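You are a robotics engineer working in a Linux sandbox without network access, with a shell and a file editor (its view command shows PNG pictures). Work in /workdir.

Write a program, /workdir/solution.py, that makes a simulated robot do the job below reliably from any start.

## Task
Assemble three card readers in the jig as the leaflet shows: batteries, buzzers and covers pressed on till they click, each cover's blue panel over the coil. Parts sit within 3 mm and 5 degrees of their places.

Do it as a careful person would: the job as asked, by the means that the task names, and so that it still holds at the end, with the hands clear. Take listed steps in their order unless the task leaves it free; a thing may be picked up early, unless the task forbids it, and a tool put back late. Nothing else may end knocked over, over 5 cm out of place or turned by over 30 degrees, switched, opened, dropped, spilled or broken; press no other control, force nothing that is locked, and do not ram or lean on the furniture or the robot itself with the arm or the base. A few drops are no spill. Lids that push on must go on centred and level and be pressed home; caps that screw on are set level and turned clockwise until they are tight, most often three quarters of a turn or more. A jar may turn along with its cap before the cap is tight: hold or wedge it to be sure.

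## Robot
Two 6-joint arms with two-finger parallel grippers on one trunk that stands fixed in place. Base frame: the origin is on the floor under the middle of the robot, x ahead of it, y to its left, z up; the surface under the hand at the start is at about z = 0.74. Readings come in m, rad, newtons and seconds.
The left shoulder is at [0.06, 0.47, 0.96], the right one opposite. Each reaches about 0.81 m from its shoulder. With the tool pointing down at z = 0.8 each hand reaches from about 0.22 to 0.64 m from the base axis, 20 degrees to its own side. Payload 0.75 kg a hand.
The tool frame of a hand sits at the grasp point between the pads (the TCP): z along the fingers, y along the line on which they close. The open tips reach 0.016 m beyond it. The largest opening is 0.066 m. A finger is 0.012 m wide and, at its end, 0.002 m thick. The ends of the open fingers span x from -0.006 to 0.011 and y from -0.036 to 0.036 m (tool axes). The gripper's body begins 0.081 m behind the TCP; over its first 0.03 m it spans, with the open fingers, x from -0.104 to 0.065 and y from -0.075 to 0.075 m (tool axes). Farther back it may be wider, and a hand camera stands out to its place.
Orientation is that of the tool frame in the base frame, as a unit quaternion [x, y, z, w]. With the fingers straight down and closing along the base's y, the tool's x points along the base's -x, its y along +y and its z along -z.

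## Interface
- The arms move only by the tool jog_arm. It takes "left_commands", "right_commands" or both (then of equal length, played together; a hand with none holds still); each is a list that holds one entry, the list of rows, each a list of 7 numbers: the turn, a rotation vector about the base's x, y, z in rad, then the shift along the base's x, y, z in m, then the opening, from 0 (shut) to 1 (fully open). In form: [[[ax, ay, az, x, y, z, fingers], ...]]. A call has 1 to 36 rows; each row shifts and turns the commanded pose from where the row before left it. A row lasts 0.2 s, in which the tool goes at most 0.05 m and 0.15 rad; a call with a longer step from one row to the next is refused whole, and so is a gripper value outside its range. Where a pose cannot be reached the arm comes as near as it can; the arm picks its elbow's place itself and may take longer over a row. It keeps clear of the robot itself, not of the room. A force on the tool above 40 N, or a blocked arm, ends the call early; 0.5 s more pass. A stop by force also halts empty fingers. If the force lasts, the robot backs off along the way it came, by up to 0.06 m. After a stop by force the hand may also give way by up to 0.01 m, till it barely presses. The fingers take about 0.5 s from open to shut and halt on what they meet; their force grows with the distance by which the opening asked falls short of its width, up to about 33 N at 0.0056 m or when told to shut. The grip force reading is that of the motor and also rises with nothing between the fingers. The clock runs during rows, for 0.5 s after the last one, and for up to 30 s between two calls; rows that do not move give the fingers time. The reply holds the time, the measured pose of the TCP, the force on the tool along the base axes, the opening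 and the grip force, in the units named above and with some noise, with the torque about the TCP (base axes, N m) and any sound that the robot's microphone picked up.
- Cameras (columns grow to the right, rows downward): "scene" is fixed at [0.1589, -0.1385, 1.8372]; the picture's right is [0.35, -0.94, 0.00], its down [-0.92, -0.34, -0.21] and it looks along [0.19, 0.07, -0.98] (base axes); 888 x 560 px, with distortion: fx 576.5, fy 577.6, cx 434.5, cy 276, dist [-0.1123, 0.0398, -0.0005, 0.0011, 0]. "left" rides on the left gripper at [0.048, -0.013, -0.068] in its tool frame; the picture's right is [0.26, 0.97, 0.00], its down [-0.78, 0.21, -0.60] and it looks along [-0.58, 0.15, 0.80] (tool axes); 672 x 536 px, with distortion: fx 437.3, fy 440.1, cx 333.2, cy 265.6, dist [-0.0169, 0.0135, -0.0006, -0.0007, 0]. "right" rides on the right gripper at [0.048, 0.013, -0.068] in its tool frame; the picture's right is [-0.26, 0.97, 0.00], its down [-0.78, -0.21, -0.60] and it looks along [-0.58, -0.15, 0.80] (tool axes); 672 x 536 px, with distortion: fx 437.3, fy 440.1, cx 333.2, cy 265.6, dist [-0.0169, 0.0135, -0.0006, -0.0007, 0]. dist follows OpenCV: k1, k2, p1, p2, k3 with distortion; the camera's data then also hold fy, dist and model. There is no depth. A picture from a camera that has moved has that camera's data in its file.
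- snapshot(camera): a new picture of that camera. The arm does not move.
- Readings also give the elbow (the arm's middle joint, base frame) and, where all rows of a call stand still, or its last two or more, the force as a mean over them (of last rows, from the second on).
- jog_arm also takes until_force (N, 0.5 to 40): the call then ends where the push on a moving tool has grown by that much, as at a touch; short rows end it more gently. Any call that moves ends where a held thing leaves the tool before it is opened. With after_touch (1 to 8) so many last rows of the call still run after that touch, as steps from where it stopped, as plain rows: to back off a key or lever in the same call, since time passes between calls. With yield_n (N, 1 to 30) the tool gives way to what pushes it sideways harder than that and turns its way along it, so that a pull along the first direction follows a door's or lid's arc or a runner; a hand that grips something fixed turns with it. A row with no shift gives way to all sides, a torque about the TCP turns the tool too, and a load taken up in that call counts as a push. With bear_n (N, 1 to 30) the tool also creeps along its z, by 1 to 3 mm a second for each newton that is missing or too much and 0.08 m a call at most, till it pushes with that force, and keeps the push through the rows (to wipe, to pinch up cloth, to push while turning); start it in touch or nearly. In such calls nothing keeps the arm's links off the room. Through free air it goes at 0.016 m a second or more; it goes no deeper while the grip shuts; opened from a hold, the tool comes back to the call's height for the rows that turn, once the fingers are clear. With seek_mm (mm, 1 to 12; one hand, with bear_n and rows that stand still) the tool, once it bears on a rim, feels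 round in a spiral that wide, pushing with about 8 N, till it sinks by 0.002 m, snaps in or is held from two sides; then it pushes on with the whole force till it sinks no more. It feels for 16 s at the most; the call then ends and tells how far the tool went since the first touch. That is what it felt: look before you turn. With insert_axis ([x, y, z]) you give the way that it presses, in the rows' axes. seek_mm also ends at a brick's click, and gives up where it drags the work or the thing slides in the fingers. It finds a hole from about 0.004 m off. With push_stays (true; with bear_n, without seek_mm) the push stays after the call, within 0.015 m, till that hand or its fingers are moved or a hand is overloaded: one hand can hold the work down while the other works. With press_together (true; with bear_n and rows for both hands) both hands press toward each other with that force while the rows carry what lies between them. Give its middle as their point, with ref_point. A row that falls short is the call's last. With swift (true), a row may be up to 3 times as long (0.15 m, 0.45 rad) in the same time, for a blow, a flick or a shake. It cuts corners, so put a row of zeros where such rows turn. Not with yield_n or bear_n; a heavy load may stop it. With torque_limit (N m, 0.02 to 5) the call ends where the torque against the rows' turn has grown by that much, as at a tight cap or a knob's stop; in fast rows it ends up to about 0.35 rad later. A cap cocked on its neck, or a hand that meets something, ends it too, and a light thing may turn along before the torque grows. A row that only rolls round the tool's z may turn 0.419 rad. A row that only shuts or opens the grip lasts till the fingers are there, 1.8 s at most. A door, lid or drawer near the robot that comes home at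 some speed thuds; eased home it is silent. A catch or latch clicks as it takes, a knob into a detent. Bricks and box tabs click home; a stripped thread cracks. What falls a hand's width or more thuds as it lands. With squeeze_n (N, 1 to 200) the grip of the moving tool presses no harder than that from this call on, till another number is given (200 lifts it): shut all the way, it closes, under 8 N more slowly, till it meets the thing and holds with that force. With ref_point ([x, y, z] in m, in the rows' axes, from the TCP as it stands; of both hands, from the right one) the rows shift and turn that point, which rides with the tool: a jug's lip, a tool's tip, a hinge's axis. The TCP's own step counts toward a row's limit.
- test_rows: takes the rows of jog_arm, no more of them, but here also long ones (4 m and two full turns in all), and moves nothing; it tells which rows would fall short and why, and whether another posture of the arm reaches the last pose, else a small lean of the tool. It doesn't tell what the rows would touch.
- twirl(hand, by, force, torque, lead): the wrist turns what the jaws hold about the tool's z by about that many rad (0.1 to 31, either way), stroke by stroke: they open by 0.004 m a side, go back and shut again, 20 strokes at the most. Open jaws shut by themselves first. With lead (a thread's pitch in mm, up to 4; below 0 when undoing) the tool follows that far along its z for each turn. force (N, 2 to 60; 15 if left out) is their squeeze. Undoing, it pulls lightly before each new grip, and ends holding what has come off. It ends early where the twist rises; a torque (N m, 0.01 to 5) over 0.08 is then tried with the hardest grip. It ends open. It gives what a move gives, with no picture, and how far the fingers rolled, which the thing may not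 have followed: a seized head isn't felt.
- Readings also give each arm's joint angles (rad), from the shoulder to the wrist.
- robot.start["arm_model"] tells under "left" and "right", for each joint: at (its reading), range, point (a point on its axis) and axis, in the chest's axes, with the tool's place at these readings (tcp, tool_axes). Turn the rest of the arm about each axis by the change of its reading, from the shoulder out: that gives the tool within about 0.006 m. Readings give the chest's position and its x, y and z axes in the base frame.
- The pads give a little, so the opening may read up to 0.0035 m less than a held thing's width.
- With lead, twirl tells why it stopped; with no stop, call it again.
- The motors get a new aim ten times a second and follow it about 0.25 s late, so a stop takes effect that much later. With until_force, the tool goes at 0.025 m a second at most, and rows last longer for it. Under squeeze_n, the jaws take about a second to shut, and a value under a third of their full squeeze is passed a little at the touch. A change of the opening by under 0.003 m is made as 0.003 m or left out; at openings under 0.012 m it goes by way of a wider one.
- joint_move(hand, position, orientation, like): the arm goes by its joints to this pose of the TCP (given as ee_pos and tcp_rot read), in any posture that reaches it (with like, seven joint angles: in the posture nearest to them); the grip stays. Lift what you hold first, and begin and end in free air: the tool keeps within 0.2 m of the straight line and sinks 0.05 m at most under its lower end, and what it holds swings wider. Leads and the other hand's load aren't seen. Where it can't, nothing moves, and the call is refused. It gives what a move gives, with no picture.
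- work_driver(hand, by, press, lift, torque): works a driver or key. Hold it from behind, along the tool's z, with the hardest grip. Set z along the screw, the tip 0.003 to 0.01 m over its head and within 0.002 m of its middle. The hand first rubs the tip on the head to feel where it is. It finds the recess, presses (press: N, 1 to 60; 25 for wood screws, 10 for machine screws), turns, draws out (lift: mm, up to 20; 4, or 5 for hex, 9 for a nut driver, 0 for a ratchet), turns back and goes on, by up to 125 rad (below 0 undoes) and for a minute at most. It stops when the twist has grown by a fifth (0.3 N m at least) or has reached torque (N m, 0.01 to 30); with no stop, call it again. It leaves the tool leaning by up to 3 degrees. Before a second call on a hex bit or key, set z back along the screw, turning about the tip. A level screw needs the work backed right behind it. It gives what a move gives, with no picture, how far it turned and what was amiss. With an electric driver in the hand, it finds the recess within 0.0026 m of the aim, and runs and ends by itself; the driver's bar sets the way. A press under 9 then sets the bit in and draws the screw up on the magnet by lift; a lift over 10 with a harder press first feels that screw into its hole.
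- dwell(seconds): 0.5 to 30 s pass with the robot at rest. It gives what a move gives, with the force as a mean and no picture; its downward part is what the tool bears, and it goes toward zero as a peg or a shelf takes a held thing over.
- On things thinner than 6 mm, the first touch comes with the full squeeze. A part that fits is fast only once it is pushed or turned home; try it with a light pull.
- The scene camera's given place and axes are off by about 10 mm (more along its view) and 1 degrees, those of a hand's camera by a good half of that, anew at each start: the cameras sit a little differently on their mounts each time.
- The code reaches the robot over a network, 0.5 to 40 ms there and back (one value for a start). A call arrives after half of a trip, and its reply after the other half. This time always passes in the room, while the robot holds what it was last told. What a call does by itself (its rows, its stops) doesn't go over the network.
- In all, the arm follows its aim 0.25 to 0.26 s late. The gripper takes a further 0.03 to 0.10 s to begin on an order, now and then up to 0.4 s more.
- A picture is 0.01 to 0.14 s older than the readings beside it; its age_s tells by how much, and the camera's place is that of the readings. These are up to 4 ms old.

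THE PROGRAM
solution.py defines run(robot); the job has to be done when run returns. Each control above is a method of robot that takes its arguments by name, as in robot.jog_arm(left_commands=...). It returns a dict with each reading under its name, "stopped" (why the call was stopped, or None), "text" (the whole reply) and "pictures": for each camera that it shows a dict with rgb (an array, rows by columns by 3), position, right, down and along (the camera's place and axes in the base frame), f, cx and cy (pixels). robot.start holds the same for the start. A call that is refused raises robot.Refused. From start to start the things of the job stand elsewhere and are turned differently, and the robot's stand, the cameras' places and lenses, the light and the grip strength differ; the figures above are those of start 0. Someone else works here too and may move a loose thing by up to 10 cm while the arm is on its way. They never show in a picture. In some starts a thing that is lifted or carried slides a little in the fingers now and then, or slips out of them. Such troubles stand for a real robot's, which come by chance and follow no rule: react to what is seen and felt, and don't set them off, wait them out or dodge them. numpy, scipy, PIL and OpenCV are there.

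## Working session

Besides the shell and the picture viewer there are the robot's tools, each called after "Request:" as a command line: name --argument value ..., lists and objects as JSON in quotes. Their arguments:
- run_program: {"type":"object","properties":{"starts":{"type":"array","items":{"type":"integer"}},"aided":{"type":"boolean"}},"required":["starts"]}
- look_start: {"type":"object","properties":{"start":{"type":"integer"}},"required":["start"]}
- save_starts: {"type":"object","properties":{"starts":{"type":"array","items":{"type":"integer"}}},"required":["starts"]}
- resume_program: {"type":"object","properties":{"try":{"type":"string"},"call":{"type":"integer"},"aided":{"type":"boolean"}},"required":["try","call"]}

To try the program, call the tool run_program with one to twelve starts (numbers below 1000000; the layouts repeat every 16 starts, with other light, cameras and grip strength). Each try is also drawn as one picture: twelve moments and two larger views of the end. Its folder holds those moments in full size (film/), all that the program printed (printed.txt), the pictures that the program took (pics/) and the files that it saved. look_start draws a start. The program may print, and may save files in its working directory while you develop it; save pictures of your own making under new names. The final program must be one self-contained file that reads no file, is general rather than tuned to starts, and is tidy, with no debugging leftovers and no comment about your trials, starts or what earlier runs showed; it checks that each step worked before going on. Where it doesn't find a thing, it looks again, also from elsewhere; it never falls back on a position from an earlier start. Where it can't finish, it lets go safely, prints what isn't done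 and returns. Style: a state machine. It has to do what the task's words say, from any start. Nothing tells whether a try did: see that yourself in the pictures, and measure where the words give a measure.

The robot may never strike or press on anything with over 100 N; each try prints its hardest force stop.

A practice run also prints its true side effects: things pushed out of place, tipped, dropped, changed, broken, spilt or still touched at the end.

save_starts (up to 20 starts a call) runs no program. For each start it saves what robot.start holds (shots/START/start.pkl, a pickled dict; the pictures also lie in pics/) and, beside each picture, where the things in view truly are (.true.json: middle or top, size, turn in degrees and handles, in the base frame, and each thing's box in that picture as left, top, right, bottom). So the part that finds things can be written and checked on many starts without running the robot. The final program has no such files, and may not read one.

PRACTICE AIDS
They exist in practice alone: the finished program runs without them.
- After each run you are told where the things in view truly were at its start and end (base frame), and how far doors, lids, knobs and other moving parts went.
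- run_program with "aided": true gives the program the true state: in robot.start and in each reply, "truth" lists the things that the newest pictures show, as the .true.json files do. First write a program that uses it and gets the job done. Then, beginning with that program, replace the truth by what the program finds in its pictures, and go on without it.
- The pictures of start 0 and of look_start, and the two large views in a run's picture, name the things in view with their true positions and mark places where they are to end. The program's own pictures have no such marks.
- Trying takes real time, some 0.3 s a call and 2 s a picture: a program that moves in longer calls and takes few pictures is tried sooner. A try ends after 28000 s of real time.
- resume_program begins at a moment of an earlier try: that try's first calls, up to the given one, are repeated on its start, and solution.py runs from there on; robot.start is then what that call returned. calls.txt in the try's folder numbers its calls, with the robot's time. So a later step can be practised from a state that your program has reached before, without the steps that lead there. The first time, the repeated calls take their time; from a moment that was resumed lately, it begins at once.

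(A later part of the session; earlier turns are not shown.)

View /workdir/v/a.png

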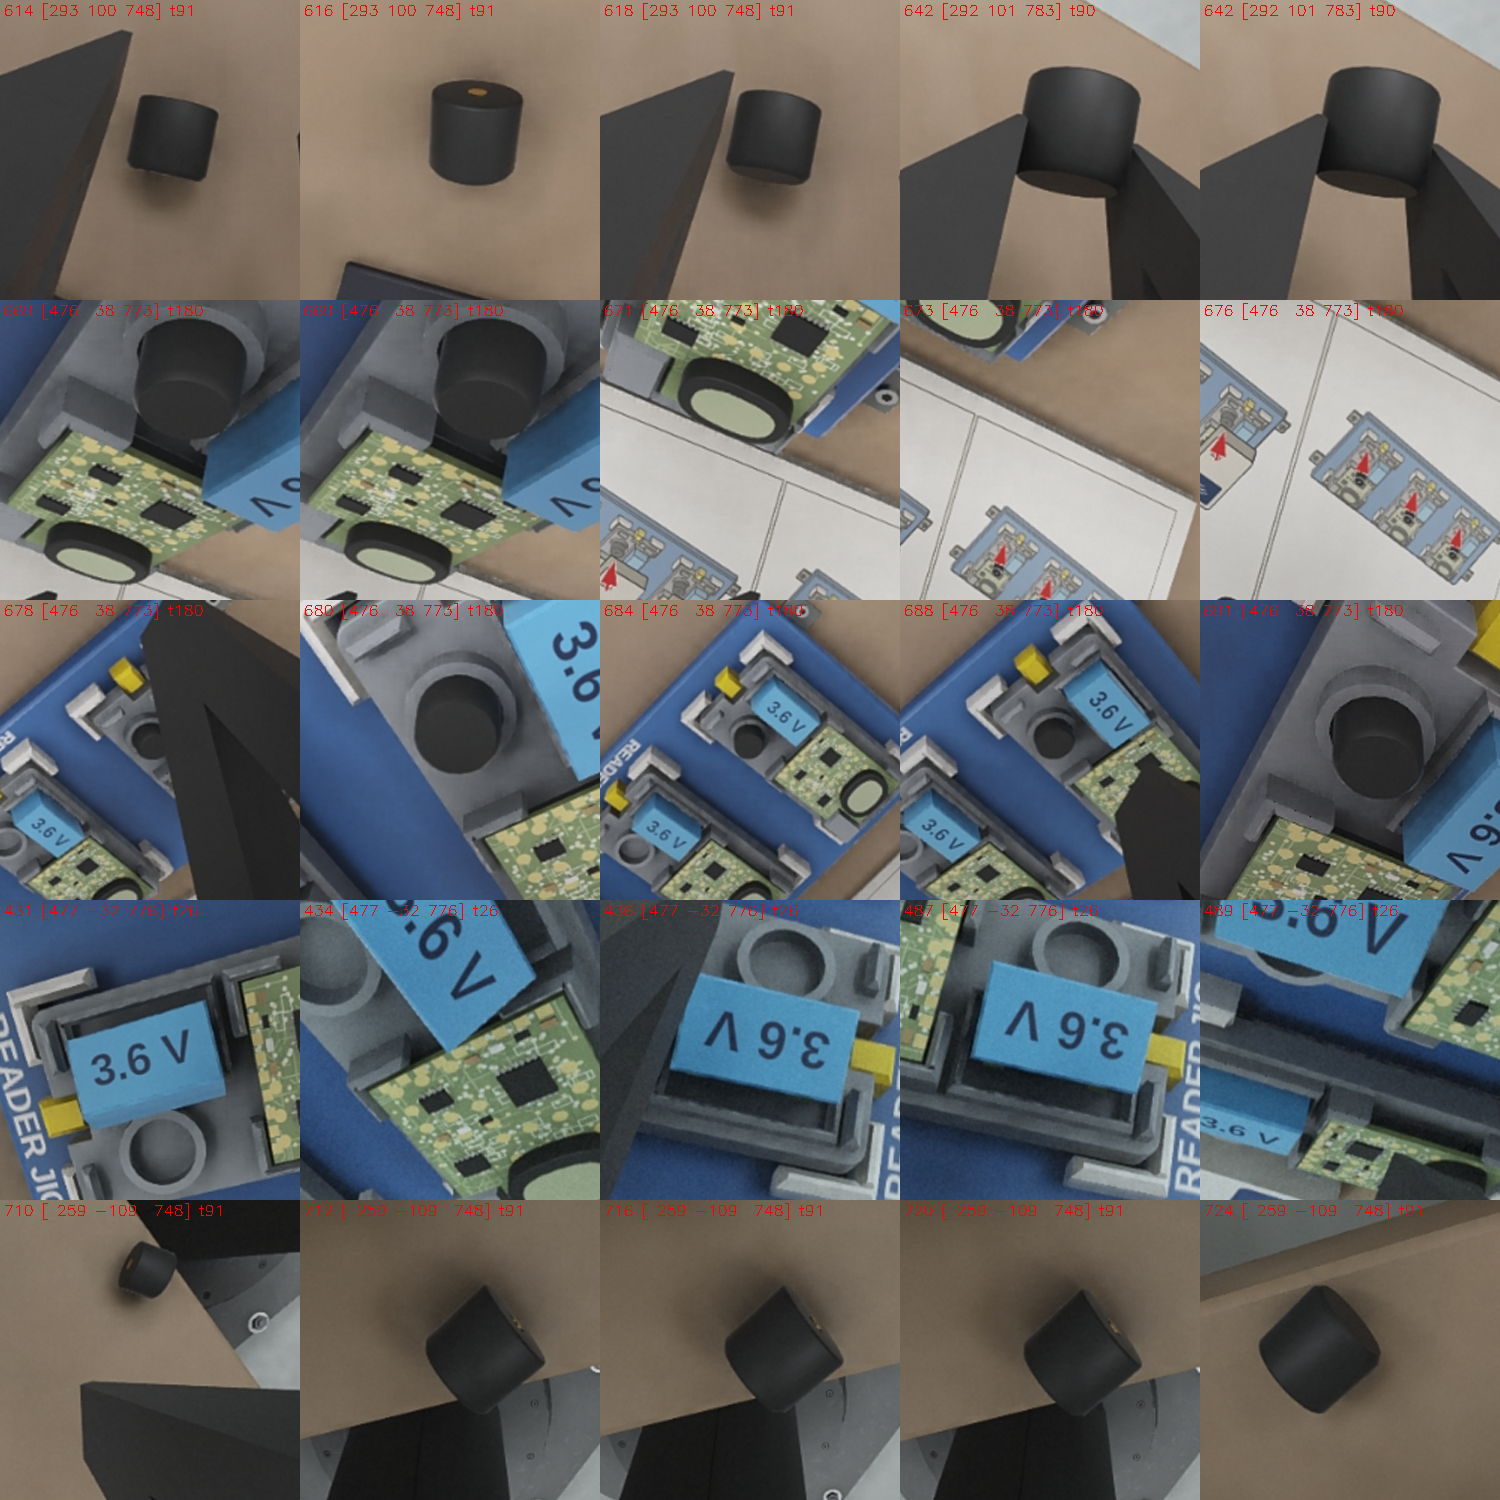

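```bash
cd /workdir; wc -l src/*.py; cat src/k_job.py
```

```text
   100 src/a_geo.py
   134 src/b_shape.py
    91 src/c_parts.py
   137 src/d_view.py
    60 src/e_kin.py
   137 src/f_find.py
   210 src/g_fit.py
   271 src/h_arm.py
   352 src/i_world.py
   487 src/j_plan.py
   440 src/k_job.py
  2419 total


# ----------------------------------------------------------------- the job

CLICKING = ('battery', 'buzzer', 'cover')
SEAT_PLACES = {'board': (0, 22, 12.2), 'battery': (-12.5, -30.1, 8.9), 'buzzer': (12.5, -32.05, 8.9),
               'cover': (0, 0, 8.9)}
RIMS = {'chassis': 6 * MM, 'board': 5.8 * MM, 'battery': 5 * MM, 'buzzer': 5.2 * MM, 'cover': 9.1 * MM}
PRESS_FORCES = {'chassis': (6,), 'board': (6,), 'battery': (4, 7, 10, 13, 16, 2, 8, 12, 16),
                'buzzer': (4, 7, 10, 13, 16, 2, 8, 12, 16), 'cover': (7, 12, 16, 20, 24)}
MOST_PRESSES, MOST_SEARCHES, MOST_TROUBLES = 3, 5, 25


class Seat:
    """The place of one part: a nest of the jig, or a place in that nest's chassis."""

    def __init__(self, world, kind, nest, chassis=None):
        self.world, self.kind, self.nest, self.chassis = world, kind, nest, chassis
        place = SEAT_PLACES[kind] if chassis else ((nest - 1) * NEST_PITCH, 0, PAD_TOP)
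        self.place, self.part, self.done = frame(np.array(place) * MM), None, False
        self.presses, self.misses = 0, 0

    def __str__(self):
        return f'the {self.kind} of reader {self.nest + 1}'

    @property
    def base(self):
        return self.chassis.part if self.chassis else self.world.jig

    @property
    def pose(self):
        return self.base.pose @ self.place

    def like(self, pose):
        """Of the poses at which a part sits here, the one nearest to this pose."""
        yaw = yaw_of(inv(self.pose) @ pose)
        return self.pose @ frame(rotation=rot_z(yaw - wrap(yaw, 2 * np.pi / SYMMETRY[self.kind])))

    def offset(self, pose):
        """How far a part at this pose is from its place: sideways, in height, in tilt and in turn."""
        six = six_of(inv(self.like(pose)) @ pose)
        return norm(six[:2]), six[2], norm(six[3:5]), abs(six[5]) * (self.kind != 'buzzer')

    def takes(self, pose):
        """Whether a part at this pose needs no more than a push."""
        side, _, tilt, turn = self.offset(pose)
        return side < 2.5 * MM and turn < 4.5 * DEG and tilt < 45 * DEG


class Job:
    """The state machine. Each state is a method that returns the next one."""

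    def __init__(self, robot):
        self.robot, self.world = robot, World(robot)
        self.planner = Planner(self.world)
        nests = [Seat(self.world, 'chassis', nest) for nest in range(READERS)]
        self.seats = nests + [Seat(self.world, kind, nest.nest, nest) for kind in ORDER[1:] for nest in nests]
        self.move, self.searches, self.troubles = None, 0, 0

    def run(self):
        state = self.survey
        while state:
            try:
                state = state()
            except (Trouble, ValueError, cv2.error) as trouble:
                print(f'{state.__name__}: {trouble}')
                self.troubles += 1
                if state == self.abandon:
                    state = self.report
                else:
                    state = self.recover if self.troubles < MOST_TROUBLES + 3 else self.abandon

    # Getting about

    def go(self, arm, goal):
        if not arm.in_step:
            arm.sync()
        arm.parked = False
        arm.follow(self.planner.route(arm, goal), rest=2)

    def park(self, arm):
        if not arm.parked:
            self.go(arm, frame([0.28, 0.47 * arm.side, 0.97], hand_down()))
            arm.parked = True

    def travel(self, arm, goal):
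        for other in self.world.arms:
            if other is not arm:
                self.park(other)
        self.go(arm, goal)

    def rise(self, arm, height=HOVER):
        arm.line(shifted(arm.pose, height * UP), rest=2)

    def look_round(self):
        arm, pose = self.planner.lookout()
        arm.grip = 1.0
        self.travel(arm, pose)
        self.world.look(arm).review().discover()

    def look_closely(self, arm, part):
        arm.grip = 1.0
        self.travel(arm, shifted(self.planner.press_tool(arm, part)[0], HOVER * UP))
        return self.world.look(arm)

    def look_holding(self, place):
        """Checks the held part and the things round a place."""
        arm = self.move.arm
        if arm.width < self.move.grasp.width / 2:
            raise Trouble(f'the {arm.held.kind} left the fingers')
        sight = self.world.look(arm)
        if not sight.check_hold():
            raise Trouble(f'the {arm.held.kind} has turned in the fingers')
        return sight.review(place[:3, 3], 0.08)

    def let_go(self, pose, spread, parent=None):
        arm = self.move.arm
        arm.open(self.planner.release_opening(arm, self.move.grasp.width))
        for _ in range(2):
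            if arm.squeeze > 1.5:
                arm.open(arm.width + 5 * MM)
        arm.held.put(pose, spread, parent)
        arm.held = None
        self.rise(arm)

    def touch(self, arm, part):
        """Sets the shut fingertips on top of a part. Returns the point of the tool that touches."""
        tool, point = self.planner.press_tool(arm, part)
        if tool is None:
            raise Trouble(f'no room to press on the {part.kind}')
        arm.grip = 0.0
        self.travel(arm, shifted(tool, 20 * MM * UP))
        arm.open(0)
        arm.line_up(tool, point, MM, 5 * MM)
        arm.lower(shifted(tool, -5 * MM * UP), point, 2 * MM, 5 * MM)
        return point

    # States

    def survey(self):
        world = self.world
        for arm in world.arms:
            Sight(world, arm, self.robot.start['pictures'][arm.name]).review().discover()
        for number in range(12):
            if number < 4 or not world.jig or world.missing():
                self.look_round()
        return self.choose

    def find_leaflet(self):
        """The lines printed on the leaflet look like its edges, so its ends are found from the bare bench."""
        world = self.world
        for end in (1, -1, 1, -1):
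            shifts = world.leaflet_shifts()
            if np.ptp(shifts) > 0.045:
                world.wonder(carry(world.behind_jig(shifts.mean()), [0.23 * end, -0.03, 0]), 0.04)
                self.look_round()
        world.leaflet.put(world.behind_jig(world.leaflet_shifts().mean()), spread_of((12, 14, 0.5), (0.7, 0.2, 3)))
        return self.choose

    def choose(self):
        world, waiting = self.world, [seat for seat in self.seats if not seat.done]
        if not waiting or self.troubles >= MOST_TROUBLES:
            return self.finish
        if world.jig and world.leaflet.doubt > LEAFLET_FOUND:
            return self.find_leaflet
        world.tidy()
        kind = waiting[0].kind
        parts = world.loose(kind)
        for part in parts:
            if part.fallen:
                self.move, part.fallen = Move(0, self.planner.arm_for(part), part), False
                return self.visit if self.move.arm else self.choose
        if world.jig and not world.missing():
            self.searches = 0
        elif self.searches < MOST_SEARCHES or not parts or not world.jig:
            return self.search
        astray = [part for part in parts if part.pose[2, 3] > TABLE_Z + FOAM_HEIGHT + 4 * MM or not part.level]
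        self.move = self.planner.next_move(astray or parts, [seat for seat in waiting if seat.kind == kind])
        if self.move is None:
            self.look_round()
            raise Trouble(f'no way to bring a {kind} to its place')
        if self.move.grasp is None:
            return self.drag
        return self.preview if self.move.seat and kind in ('chassis', 'cover') else self.approach

    def search(self):
        self.searches += 1
        self.troubles += self.searches > MOST_SEARCHES
        self.look_round()
        return self.choose

    def visit(self):
        """Takes a close look at a part that fell. One that lies in an open seat is inspected there."""
        arm, part, place = self.move.arm, self.move.part, self.move.part.middle
        self.troubles += 0.25
        sight = self.look_closely(arm, part)
        if part.kind in SMALL:
            self.world.forget(part)
        sight.review(place, 0.1).discover_fallen(part.kind)
        found = [thing for thing in sight.seen & set(self.world.loose(part.kind)) if norm(thing.middle - place) < 0.04]
        if not found:
            if part in self.world.things:
                self.world.forget(part)
            return self.choose
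        part = self.move.part = min(found, key=lambda thing: norm(thing.middle - place))
        part.fallen = False
        for seat in self.seats:
            if seat.kind == part.kind and not seat.done and seat.takes(part.pose):
                self.move.seat, seat.part, seat.presses, arm.clicked = seat, part, 0, False
                part.put(part.pose, spread_of(1, 2), seat.base)
                return self.inspect
        return self.choose

    def drag(self):
        arm, part, expected = self.move.arm, self.move.part, self.move.part.middle
        self.troubles += 1
        if part not in self.look_closely(arm, part).review(expected, 0.1).seen:
            return self.choose
        point = self.touch(arm, part)
        start, shift = arm.pose, (self.move.spot[:3, 3] - part.pose[:3, 3]) * [1, 1, 0]
        for share in np.linspace(0, 1, 6):
            arm.lean(arm.solve(shifted(start, share * shift)), point, -3 * UP)
        self.world.forget(part)
        self.rise(arm)
        arm.open(WIDEST)
        self.world.look(arm).discover(expected, 0.15)
        return self.choose

    def preview(self):
        """A large part in the hand hides its seat, so the empty hand looks there first."""
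        arm, part, grasp, seat = self.move.arm, self.move.part, self.move.grasp, self.move.seat
        tool = self.planner.seat_tool(arm, seat, grasp.held, grasp.width, [part])
        if tool is None:
            raise Trouble(f'something is in the way of {seat}')
        arm.grip = 1.0
        self.travel(arm, shifted(tool, HOVER * UP))
        self.world.look(arm).review(seat.pose[:3, 3], 0.08)
        return self.approach if part in self.world.things else self.choose

    def approach(self):
        arm, part, grasp = self.move.arm, self.move.part, self.move.grasp
        arm.grip = min(1.0, (grasp.width + 12 * MM) / WIDEST)
        self.travel(arm, shifted(self.move.tool, HOVER * UP))
        expected = part.middle
        sight = self.world.look(arm).review(expected, 0.1)
        if part not in sight.seen and part in self.world.things:
            self.world.forget(part)
        sight.discover(expected, 0.13)
        if part not in sight.seen:
            self.troubles += 0.5
            return self.choose
        opening = self.planner.grip_opening(self.move.tool, grasp.width, part, TIGHT)
        if opening is None or not arm.reaches(self.move.tool, 0.05):
            self.troubles += 0.25
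            return self.choose
        arm.open(opening)
        return self.grip

    def grip(self):
        arm, part, grasp = self.move.arm, self.move.part, self.move.grasp
        tips = carry(self.move.tool, finger_points(grasp.width))[:, 2].min()
        top = min(part.shape.heights(part.pose).max() - tips, HOVER - 12 * MM)
        part.failures += 1
        arm.line_up(shifted(self.move.tool, top * UP), TIP, 2 * MM, 6 * MM)
        if not self.world.look(arm).measure(part, on_bench(part.pose, NUDGED)):
            raise Trouble(f'the {part.kind} is not under the hand')
        arm.line_up(shifted(self.move.tool, top * UP), TIP, MM)
        if arm.lower(self.move.tool, TIP, 4 * MM, top / 2) > 2.5 * MM:
            raise Trouble(f'the fingers do not get down beside the {part.kind}')
        arm.open(0)
        if not -4.5 * MM < arm.width - grasp.width < 2 * MM:
            raise Trouble(f'the fingers did not close on the {part.kind}')
        hold = frame((inv(arm.pose) @ part.pose)[:3, 3] * [1, 0, 1], inv(self.move.turn @ grasp.held)[:3, :3])
        part.put(arm.pose @ hold, between_fingers(hold, GRIPPED), arm)
        part.failures -= 1
        arm.held, arm.hold_picture = part, None
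        self.rise(arm)
        self.look_holding(part.pose)
        return self.bring

    def bring(self):
        move = self.move
        arm, hold, width = move.arm, inv(move.part.value), move.grasp.width
        if move.seat:
            tool = self.planner.seat_tool(arm, move.seat, hold, width)
        else:
            tool = self.planner.best_tool(arm, move.part.kind, move.spot @ move.rest, hold,
                                          lambda tool: self.planner.opening(tool, width, [move.part]))
        if tool is None or self.troubles >= MOST_TROUBLES:
            return self.put_aside
        move.lie = move.seat and inv(move.seat.pose) @ tool @ move.part.value
        self.travel(arm, shifted(tool, HOVER * UP))
        return self.insert if move.seat else self.set_down

    def put_aside(self):
        move = self.move
        move.part.failures += 1
        self.troubles += 0.5
        move.seat, move.spot = None, self.planner.spot_for(move.arm, move.grasp.width, move.rest)
        if move.spot is None:
            raise Trouble(f'no room for the {move.part.kind} on the bench')
        self.travel(move.arm, shifted(move.spot @ move.rest @ inv(move.part.value), HOVER * UP))
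        return self.set_down

    def set_down(self):
        arm, part, spot = self.move.arm, self.move.part, self.move.spot @ self.move.rest
        self.look_holding(spot).discover(spot[:3, 3], 0.13)
        tool = self.planner.best_tool(arm, part.kind, spot, inv(part.value),
                                      lambda tool: self.planner.opening(tool, self.move.grasp.width, [part]))
        if tool is None or self.planner.gap(carry(spot, hull_points(part.shape))) < 2 * MM:
            return self.put_aside
        point = part.value[:3, 3]
        arm.line_up(tool, point, 2 * MM, 5 * MM)
        if arm.lower(shifted(tool, -2 * MM * UP), point, 2 * MM) > 9 * MM:
            self.world.bare[norm(self.world.cells - spot[:2, 3]) < part.shape.radius] = False
            self.rise(arm)
            return self.put_aside
        lying = frame([*part.pose[:2, 3], TABLE_Z], rot_z(yaw_of(part.pose)))
        self.let_go(lying, spread_of((3, 3, 0.3), (0.2, 0.2, 4)))
        if tilt_of(spot) > 5 * DEG:
            self.world.forget(part)
        self.world.look(arm).review(lying[:3, 3], 0.1).discover_fallen(part.kind)
        return self.choose

    def insert(self):
        arm, part, seat = self.move.arm, self.move.part, self.move.seat
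        rim, lie, width, arm.clicked = RIMS[part.kind], self.move.lie, self.move.grasp.width, False

        def goal(height):
            return shifted(seat.pose @ lie @ inv(part.value), height * UP)

        for _ in range(3):
            for tolerance, lead in ((1.5 * MM, 6.5 * MM), (0.6 * MM, 4 * MM)):
                self.look_holding(seat.pose)
                if not arm.reaches(goal(0), 0.015) or not self.planner.fits_seat(goal(0), width, (), -MM):
                    self.troubles += 0.25
                    return self.bring
                arm.line_up(goal(rim), part.value[:3, 3], tolerance, lead)
            if arm.lower(goal(-1.5 * MM), part.value[:3, 3], 2 * MM, rim + 1.5 * MM) < 4.6 * MM:
                if part.kind in ('battery', 'buzzer'):
                    arm.push_home(part.value[:3, 3], (7, 11, 14, 17))
                break
            self.look_holding(seat.pose)
            side, height, _, _ = seat.offset(part.pose)
            if side < 2.5 * MM and height - lie[2, 3] < 3.2 * MM:
                break
            seat.misses += 1
            if seat.misses % 3:
                self.rise(arm, 12 * MM)
        seat.part, seat.presses = part, 0
        self.let_go(seat.like(part.pose), spread_of(1.5, 2.5), seat.base)
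        self.world.belief.loosen(seat.base, spread_of((0.3, 0.3, 0.1), (0.1, 0.1, 0.3)) * (seat.chassis is not None))
        return self.inspect

    def inspect(self):
        arm, seat = self.move.arm, self.move.seat
        part = seat.part
        for attempt in range(3):
            sight = self.world.look(arm)
            sight.measure(seat.base)
            if sight.measure(part, spread_of(5, 10)) or arm.clicked:
                break
            self.go(arm, shifted(arm.pose @ frame([-0.015, 0.02 * (-1) ** attempt, 0]), 0.02 * UP))
        else:
            seat.part = None
            self.world.forget(part)
            raise Trouble(f'{seat} does not show in its place')
        sight.review(seat.pose[:3, 3], 0.08)
        (_, height, tilt, _), near = seat.offset(part.pose), seat.takes(part.pose)
        if arm.clicked if part.kind in CLICKING else near and height < 1.8 * MM and tilt < 4 * DEG:
            seat.done = True
            return self.choose
        if near and seat.presses < MOST_PRESSES:
            return self.press
        seat.part = None
        part.put(part.pose, spread_of(1, 2))
        raise Trouble(f'{seat} does not sit in its place')

    def press(self):
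        arm, seat = self.move.arm, self.move.seat
        part, arm.clicked = seat.part, False
        seat.presses += 1
        point = self.touch(arm, part)
        if carry(inv(seat.pose) @ arm.pose, point)[2] < PRESS_POINTS[part.kind][2] * MM + 4.5 * MM:
            arm.push_home(point, PRESS_FORCES[part.kind])
        self.rise(arm)
        if arm.clicked:
            part.put(seat.like(part.pose), spread_of(0.5, 0.5), seat.base)
        else:
            self.world.belief.loosen(part, spread_of(1.5, 2.5))
        arm.open(WIDEST)
        return self.inspect

    def recover(self):
        """Gets the hand into free air, finds out what it holds and takes up the work from there."""
        for arm in self.world.arms:
            if not arm.parked:
                self.planner.setbacks.append((arm, arm.pose))
            if not arm.parked and arm.pose[2, 3] < TABLE_Z + 0.09:
                if not arm.held:
                    arm.open(max(arm.width + 4 * MM, arm.grip * WIDEST))
                arm.in_step = False
                arm.jog([np.r_[0, 0, 0, 0.012 * UP]] * 4)
            if not arm.in_step:
                arm.sync()
        if self.move is None or self.move.arm is None:
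            return self.choose
        arm, seat = self.move.arm, self.move.seat
        if arm.held and arm.width > self.move.grasp.width / 2:
            return self.put_aside
        if arm.held:
            self.world.forget(arm.held)
            arm.held = None
        arm.open(WIDEST)
        if seat and seat.part and not seat.done:
            return self.inspect
        self.world.look(arm).review().discover()
        return self.choose

    def abandon(self):
        """Sets down what a hand still holds, right where it is."""
        for arm in self.world.arms:
            if arm.held:
                arm.sync()
                arm.lower(shifted(arm.pose, (TABLE_Z - arm.held.pose[2, 3]) * UP), TIP, 6 * MM)
                self.let_go(arm.held.pose, STEADY)
        return self.finish()

    def finish(self):
        for arm in self.world.arms:
            self.park(arm)
        return self.report

    def report(self):
        missing = [str(seat) for seat in self.seats if not seat.done]
        print('Not done: ' + ', '.join(missing) if missing else 'All three card readers are assembled.')


def run(robot):
    Job(robot).run()
```

```bash
cd /workdir; cat src/i_world.py
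```

```text
# ------------------------------------------------------------------- world

READERS = 3
ORDER = ('chassis', 'board', 'battery', 'buzzer', 'cover')
AREA_LOW, AREA_HIGH = np.array([0.17, -0.76]), np.array([0.78, 0.76])
MAP_CELL = 5 * MM
FOAM_HEIGHT = 11 * MM
CLOSE = 0.19
PLAIN = 0.1
LEAFLET_FOUND = 20 * MM
SYMMETRY = {'jig': 1, 'chassis': 1, 'board': 1, 'battery': 2, 'buzzer': 24, 'cover': 1}
LYING = spread_of((40, 40, 0.3), (0.2, 0.2, 30))
FALLEN = spread_of(20, 20)
NUDGED = spread_of((5, 5, 0.1), (0.1, 0.1, 6))
STEADY = spread_of(0.5, 0.5)
GRIPPED = spread_of((1, 0.4, 1), (1, 2, 1))
SLIPPED = spread_of((3, 0.4, 3), (1, 5, 1))


def between_fingers(hold, spread):
    """The covariance, in a held part's own frame, of a spread given at the fingertips in the tool's axes."""
    rates = adjoint(inv(hold) @ frame(TIP))
    return rates @ variance(spread) @ rates.T


def on_bench(pose, spread):
    """The covariance, in a lying part's own frame, of a spread given in level axes."""
    rates = adjoint(frame(rotation=pose[:3, :3].T))
    return rates @ variance(spread) @ rates.T


def lookalikes(kind, fallen):
    """The poses in which a part may lie, in the frame of a guess at it."""
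    turns = [(0, 0, 0)] + [(0, 0, 180)] * (kind in ('chassis', 'board'))
    if fallen and kind == 'battery':
        turns += [(0, 90, 0), (90, 0, 0), (90, 0, 60), (90, 0, 120)]
    if fallen and kind == 'buzzer':
        turns += [(0, 90, yaw) for yaw in range(0, 180, 30)]
    turns = Rotation.from_euler('xyz', turns, degrees=True).as_matrix()
    return [SHAPES[kind].resting(turn) if turn[2, 2] < 0.5 else frame(rotation=turn) for turn in turns]


class World:
    """What the robot knows: its arms, the things that it has seen, and where the bench is bare."""

    def __init__(self, robot):
        self.robot, self.belief = robot, Belief()
        self.arms = [Arm(robot, name, self.belief) for name in ('left', 'right')]
        self.things, self.lost, self.jig, self.leaflet = [], [], None, None
        self.cells = np.dstack(np.meshgrid(*(np.arange(a, b, MAP_CELL) for a, b in zip(AREA_LOW, AREA_HIGH))))
        self.bare = np.zeros(self.cells.shape[:2], bool)
        self.unseen = np.ones(self.cells.shape[:2]) * (np.abs(self.cells[..., 0] - 0.47) < 0.27)

    def bench(self):
        """The corners of the area in which the parts lie."""
        middle = self.jig.pose[1, 3] if self.jig else 0
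        return np.maximum(AREA_LOW, [0, middle - 0.57]), np.minimum(AREA_HIGH, [1, middle + 0.57])

    def within(self, low, high):
        return ((self.cells > low) & (self.cells < high)).all(-1)

    def clarity(self, eye, stride=1):
        """How likely a part on each cell of the map is to be found from here."""
        distances = np.hypot(norm(self.cells[::stride, ::stride] - eye[:2]), eye[2] - TABLE_Z)
        return np.clip((0.56 - distances) / 0.2, 0, 0.9)

    def loose(self, kind):
        return [thing for thing in self.things if thing.kind == kind and thing.loose]

    def missing(self):
        return [kind for kind in ORDER if sum(thing.kind == kind for thing in self.things) < READERS]

    def behind_jig(self, shift=0.0):
        """The pose of the leaflet if it stands so far to the right of the jig's middle."""
        return levelled(self.jig.pose) @ frame([shift, 0.165, TABLE_Z - self.jig.pose[2, 3]])

    def add_jig(self, jig):
        self.jig = jig
        self.leaflet = Thing(self.belief, 'leaflet', self.behind_jig(), spread_of((35, 14, 0.5), (0.7, 0.2, 3)))
        self.things.append(self.leaflet)

    def leaflet_shifts(self):
        """How far to the right the leaflet may stand, given where the bench has shown bare."""
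        x, y, _ = carry(inv(self.behind_jig()), np.insert(self.cells[self.bare], 2, TABLE_Z, axis=1)).T
        shifts = np.arange(-0.14, 0.141, 0.004)
        covered = (np.abs(x[np.abs(y + 0.025) < 0.015] - shifts[:, None]) < SHAPES['leaflet'].high[0]).sum(1)
        return shifts[covered < covered.min() + 12]

    def wonder(self, place, radius):
        """Makes the bench round a place worth a look."""
        self.unseen[norm(self.cells - place[:2]) < radius] = 0.06 / radius ** 2

    def forget(self, thing):
        """Drops a thing that is not where it was."""
        self.wonder(thing.middle, 0.12)
        self.bare[norm(self.cells - thing.middle[:2]) < 0.12] = False
        self.lost.append((thing.kind, thing.middle))
        self.things.remove(thing)
        self.belief.forget(thing)

    def double_of(self, kind, middle, but=None):
        return any(thing is not but and thing.kind == kind and norm(thing.middle - middle) < 8 * MM
                   for thing in self.things)

    def tidy(self):
        """Drops the things that were found twice, and the notes on lost ones that have turned up."""
        for thing in self.things[::-1]:
            if thing.loose and self.double_of(thing.kind, thing.middle, thing):
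                self.things.remove(thing)
                self.belief.forget(thing)
        self.lost = [(kind, place) for kind, place in self.lost if kind in self.missing()]

    def overlaps(self, kind, pose):
        """Whether a part at this pose would take up much of the room of a thing that is known."""
        shape = SHAPES[kind]
        for thing in self.things:
            if isinstance(thing.parent, Arm) or thing is self.leaflet:
                continue
            between = inv(thing.pose) @ pose
            for a, b, way in ((shape, thing.shape, between), (thing.shape, shape, inv(between))):
                points = carry(way, a.middle + (a.high - a.low) * np.c_[rect(-0.3, 0.3, -0.3, 0.3), np.zeros(4)])
                inside = (points > b.low - [0, 0, 0.02]) & (points < b.high + [0, 0, 0.005])
                if inside.all(1).any():
                    return True
        return False

    def look(self, arm):
        if arm.still < 2:
            arm.jog([], rest=2 - arm.still)
        return Sight(self, arm, self.robot.snapshot(camera=arm.name)['pictures'][arm.name])


class Sight:
    """One picture of a hand's camera, and what it adds to the belief."""

    def __init__(self, world, arm, picture):
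        self.world, self.belief, self.arm, self.view = world, world.belief, arm, View(picture)
        self.features = colour_features(self.view.rgb)
        arm.bench_colour = bench_colour(self.features, arm.bench_colour)
        self.view.chances = colour_chances(self.features, arm.bench_colour)
        self.fingers = fingers_shape(arm.width + (1.5 * MM if arm.held else 0))
        if not arm.calibrated and arm.width > 0.06:
            fit = fit_fingers(self.view, self.fingers, inv(arm.camera.value))
            if fit.quality > 0.6:
                self.belief.fuse([(arm.camera, -adjoint(arm.camera.value))], fit.information, fit.pull,
                                 spread_of(0.25, 0.25))
                arm.calibrated = True
        self.view.pose = arm.camera.pose
        self.seen = set()

    def in_camera(self, pose):
        return inv(self.arm.camera.pose) @ pose

    def shows(self, thing):
        x, y, z = carry(inv(self.arm.camera.pose), thing.middle)
        reach = 1.3 * thing.shape.radius
        return z + reach > 0.02 and abs(x) < 0.8 * z + reach and abs(y) < 0.63 * z + reach

    def scene(self, thing):
        """The fingers and the things that may hide this one or lie behind it."""
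        eye = self.arm.camera.pose[:3, 3]

        def cone(other):
            distance = norm(other.middle - eye)
            return (other.middle - eye) / distance, np.arcsin(min(other.shape.radius / distance, 1))

        way, angle = cone(thing)
        scene = [(self.fingers, inv(self.arm.camera.value))]
        for other in self.world.things:
            other_way, other_angle = cone(other)
            if other is not thing and np.arccos(min(way @ other_way, 1)) < angle + other_angle:
                scene.append((other.shape, self.in_camera(other.pose)))
        return scene

    def rates(self, thing):
        pose = thing.pose
        return thing.links(pose) + [(member, -block) for member, block in self.arm.camera.links(pose)]

    def fit(self, thing, spread=STEADY):
        """Fits a thing's shape where it is believed to be, allowing for this much more than the belief's doubt."""
        prior = self.belief.doubt(self.rates(thing)) + variance(spread) + variance(STEADY)
        return fit_shape(self.view, thing.shape, self.scene(thing), self.in_camera(thing.pose), prior)

    def accept(self, thing, fit):
        floor = SHAPE_ERROR * (15 if thing.kind == 'leaflet' else 1)
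        self.belief.fuse(self.rates(thing), fit.information, fit.pull, floor)
        self.view.pose = self.arm.camera.pose
        self.seen.add(thing)

    def colours(self, thing, pose=None):
        return colour_check(self.view, thing.shape, self.scene(thing),
                            self.in_camera(thing.pose) if pose is None else pose)

    def measure(self, thing, spread=None, margin=0.03):
        """Sharpens the belief with a thing that shows where it should or, within `spread`, where it has got to."""
        fit = self.fit(thing)
        if spread is not None and fit and (fit.quality < 0.72 or fit.surprise > 9):
            wider = self.fit(thing, spread)
            if wider.merit > max(fit.merit + margin, 0.55):
                self.belief.loosen(thing, spread)
                fit = wider
        if fit is None or fit.merit < 0.44 or self.colours(thing, fit.pose)[1] < 0.25:
            return False
        self.accept(thing, fit)
        return True

    def check_hold(self):
        """Measures the held part anew, unless it looks as it did when it was last measured. False if that fails."""
        arm, part = self.arm, self.arm.held
        light = np.log(cv2.GaussianBlur(self.view.rgb.sum(2, dtype=np.float32), (0, 0), 1.5) + 20)
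        slopes, slipped = np.dstack(np.gradient(light)), between_fingers(part.value, SLIPPED)
        if arm.hold_picture:
            mask, before = arm.hold_picture
            if unit(before.ravel()) @ unit(slopes[mask].ravel()) > 0.6:
                return True
            self.belief.loosen(part, slipped)
        if not self.measure(part, slipped * (6 if arm.hold_picture else 1), margin=0.1):
            return self.colours(part)[1] > (0.8 if arm.hold_picture else 0.5)
        mask = fill_shape(np.zeros(light.shape, np.uint8), part.shape, self.in_camera(part.pose), self.view.pixels)
        mask = cv2.erode(mask, np.ones((9, 9), np.uint8)) * self.unhidden([]) > 0
        arm.hold_picture = mask, slopes[mask]
        return True

    def review(self, centre=None, radius=1.0):
        """Measures the things around a place, and forgets the loose ones that are plainly not there."""
        eye = self.arm.camera.pose[:3, 3]
        for thing in sorted(self.world.things, key=lambda t: (t.loose, -t.shape.radius / norm(t.middle - eye))):
            far = centre is not None and norm((thing.middle - centre)[:2]) > radius + min(thing.shape.radius, 0.06)
            if far or thing in self.seen or isinstance(thing.parent, Arm) or not self.shows(thing):
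                continue
            if thing is self.world.leaflet and thing.doubt > LEAFLET_FOUND:
                continue
            if thing.loose:
                self.belief.loosen(thing, on_bench(thing.pose, 0.04 * NUDGED))
            if self.colours(thing)[0] < (0.2 if thing.kind in ORDER else 0.03):
                continue
            if self.measure(thing, on_bench(thing.pose, NUDGED) if thing.loose else None):
                self.check_top(thing)
            elif thing.loose:
                share, agreement = self.colours(thing)
                if share > 0.6 and (agreement < 0.3 or norm(thing.middle - eye) < CLOSE):
                    self.world.forget(thing)
        return self

    def mottle(self, part, pose):
        """How much fine pattern shows on the top of a part at this pose; NaN if that face is not in plain view."""
        pose, reach = self.in_camera(pose), np.outer(part.shape.high[:2], np.linspace(-0.5, 0.5, 17))
        points = carry(pose, np.stack(np.meshgrid(*reach, part.shape.high[2]), -1).reshape(-1, 3))
        pixels, hidden = self.view.pixels(points), first_hits(self.scene(part), unit(points))[0] < norm(points) - MM
        if hidden.any() or not self.view.inside(pixels).all() or unit(points.mean(0)) @ pose[:3, 2] > -0.3:
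            return np.nan
        columns, rows = np.round(pixels).astype(int).T
        patch = self.features[rows, columns].reshape(17, 17, 3)
        return np.percentile(norm(patch - cv2.blur(patch, (9, 9))), 93)

    def check_top(self, part):
        """Only its print or its dot tells the top of a small part from its underside."""
        if part.loose and part.kind in SMALL and norm(part.middle - self.view.pose[:3, 3]) < CLOSE:
            over = part.pose @ part.shape.turned(rot_y(np.pi))
            if self.mottle(part, part.pose) < PLAIN or self.mottle(part, over) > 2 * PLAIN:
                part.fallen |= not part.tumbled
                part.put(over, spread_of(2, 3))

    def unhidden(self, things):
        """A mask of the picture without the fingers and these things."""
        mask = fill_shape(np.zeros(self.view.rgb.shape[:2], np.uint8), self.fingers, inv(self.arm.camera.value),
                          self.view.pixels)
        for thing in things:
            if self.shows(thing):
                fill_shape(mask, thing.shape, self.in_camera(thing.pose), self.view.pixels)
        return 1 - cv2.dilate(mask, np.ones((7, 7), np.uint8)).astype(np.float32)

    def discover(self, centre=None, radius=0.42):
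        """Finds things that are not known yet around a place, and notes where the bench is bare."""
        world = self.world
        centre = self.view.pose[:3, 3] if centre is None else centre
        for kind in SMALL:
            self.discover_fallen(kind)
        self.view.clear = self.unhidden([self.arm.held] if self.arm.held else [])
        for kind in ('jig', 'cover', 'chassis', 'board', 'battery', 'buzzer'):
            if kind == 'jig' and world.jig:
                continue
            low, high = np.clip([centre[:2] - radius, centre[:2] + radius], *world.bench())
            rest = frame([0, 0, TABLE_Z + FOAM_HEIGHT * (kind == 'board')])
            grounds = ('black', 'table') if kind == 'board' else ('table',)
            for pose in candidates(self.view, kind, low, high, rest, grounds, 0.15 if kind == 'jig' else 0.22):
                if not world.overlaps(kind, pose) and not (kind == 'jig' and world.jig):
                    self.examine_lying(kind, pose)
        plan = Plan(self.view, AREA_LOW, AREA_HIGH, TABLE_Z, MAP_CELL)
        clear = world.clarity(self.view.pose[:3, 3]) * world.within(*world.bench())
        world.bare |= (plan.chance(['table']) > 0) & (clear > 0.3)
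        shown = cv2.erode(plan.shown.astype(np.uint8), np.ones((7, 7), np.uint8))
        world.unseen *= 1 - clear * shown * world.within(low, high)
        for kind in ('cover', 'chassis', 'board'):
            self.discover_fallen(kind)
        return self

    def discover_fallen(self, kind):
        """Finds a lost part that may lie askew, and on top of other things."""
        shape, things, eye = SHAPES[kind], self.world.things, self.view.pose[:3, 3]
        places = np.array([place[:2] for lost, place in self.world.lost if lost == kind])
        if len(places) == 0 or kind not in self.world.missing():
            return
        low, high = np.clip([places.min(0) - 0.15, places.max(0) + 0.15], *self.world.bench())
        self.view.clear = self.unhidden([thing for thing in things if thing.kind == kind or thing is self.arm.held])
        scene = [(thing.shape, self.in_camera(thing.pose)) for thing in things]
        foot = np.stack(np.meshgrid(*np.outer(shape.high[:2], np.linspace(-0.8, 0.8, 12)), 0), -1).reshape(-1, 3)
        for pose in candidates(self.view, kind, low, high, frame([0, 0, TABLE_Z + 0.018]), (), 0.2)[:4]:
            rays = unit(carry(self.in_camera(pose), foot))
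            heights = carry(self.view.pose, rays * np.minimum(first_hits(scene, rays)[0], 9)[:, None])[:, 2]
            ray = carry(pose, shape.middle) - eye
            ray /= min(ray[2], -0.01)
            pose = shifted(pose, (np.clip(np.percentile(heights, 85), TABLE_Z, TABLE_Z + 0.05) - pose[2, 3]) * ray)
            uneven = np.clip(np.ptp(np.maximum(heights, TABLE_Z)) / 0.01, 0.2 if kind in SMALL else 1, 1)
            along = np.r_[8 * MM * uneven * ray @ pose[:3, :3], 0, 0, 0]
            near = spread_of((4, 4, 4 * uneven), (11 * uneven, 11 * uneven, 11))
            part = self.examine(kind, pose, FALLEN, variance(near) + np.outer(along, along), True)
            if part:
                part.fallen = True
                return self.check_top(part)

    def examine_lying(self, kind, pose):
        lying = LYING + spread_of((0, 0, {'board': 7, 'jig': 1.5}.get(kind, 0)), 0)
        sideways = 2 + 10 * norm(pose[:3, 3] - self.view.pose[:3, 3])
        near = np.minimum(lying, spread_of((sideways, sideways, 7), 6) * (1 + (kind == 'jig')))
        thing = self.examine(kind, pose, lying, variance(near))
        if thing and kind == 'jig':
            self.world.add_jig(thing)

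    def examine(self, kind, pose, spread, near, fallen=False):
        """Keeps and returns a guess at a thing if the picture's edges bear it out within the covariance `near`."""
        trials, level = [], np.outer(*[[0, 0, 1, 1, 1, 0]] * 2)
        for turn in lookalikes(kind, fallen):
            thing, rates = Thing(self.belief, kind, pose @ turn, spread), adjoint(inv(turn))
            prior = rates @ near @ rates.T + self.belief.doubt(self.rates(thing)[1:]) * level + variance(STEADY)
            fit = fit_shape(self.view, thing.shape, self.scene(thing), self.in_camera(thing.pose), prior)
            if fit and fit.merit > 0.6:
                share, agreement = self.colours(thing, fit.pose)
                middle = carry(self.view.pose @ fit.pose, thing.shape.middle)
                sunk = fallen and thing.shape.heights(self.view.pose @ fit.pose).min() < TABLE_Z - 6 * MM
                if share > 0.4 and agreement > 0.45 and not sunk and not self.world.double_of(kind, middle):
                    trials.append((fit.merit - 15 * carry(turn, thing.shape.middle)[2], thing.value, fit))
            self.belief.forget(thing)
        if not trials:
            return None
        _, pose, fit = max(trials, key=lambda trial: trial[0])
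        thing = Thing(self.belief, kind, pose, spread)
        self.accept(thing, fit)
        self.world.things.append(thing)
        return thing
```

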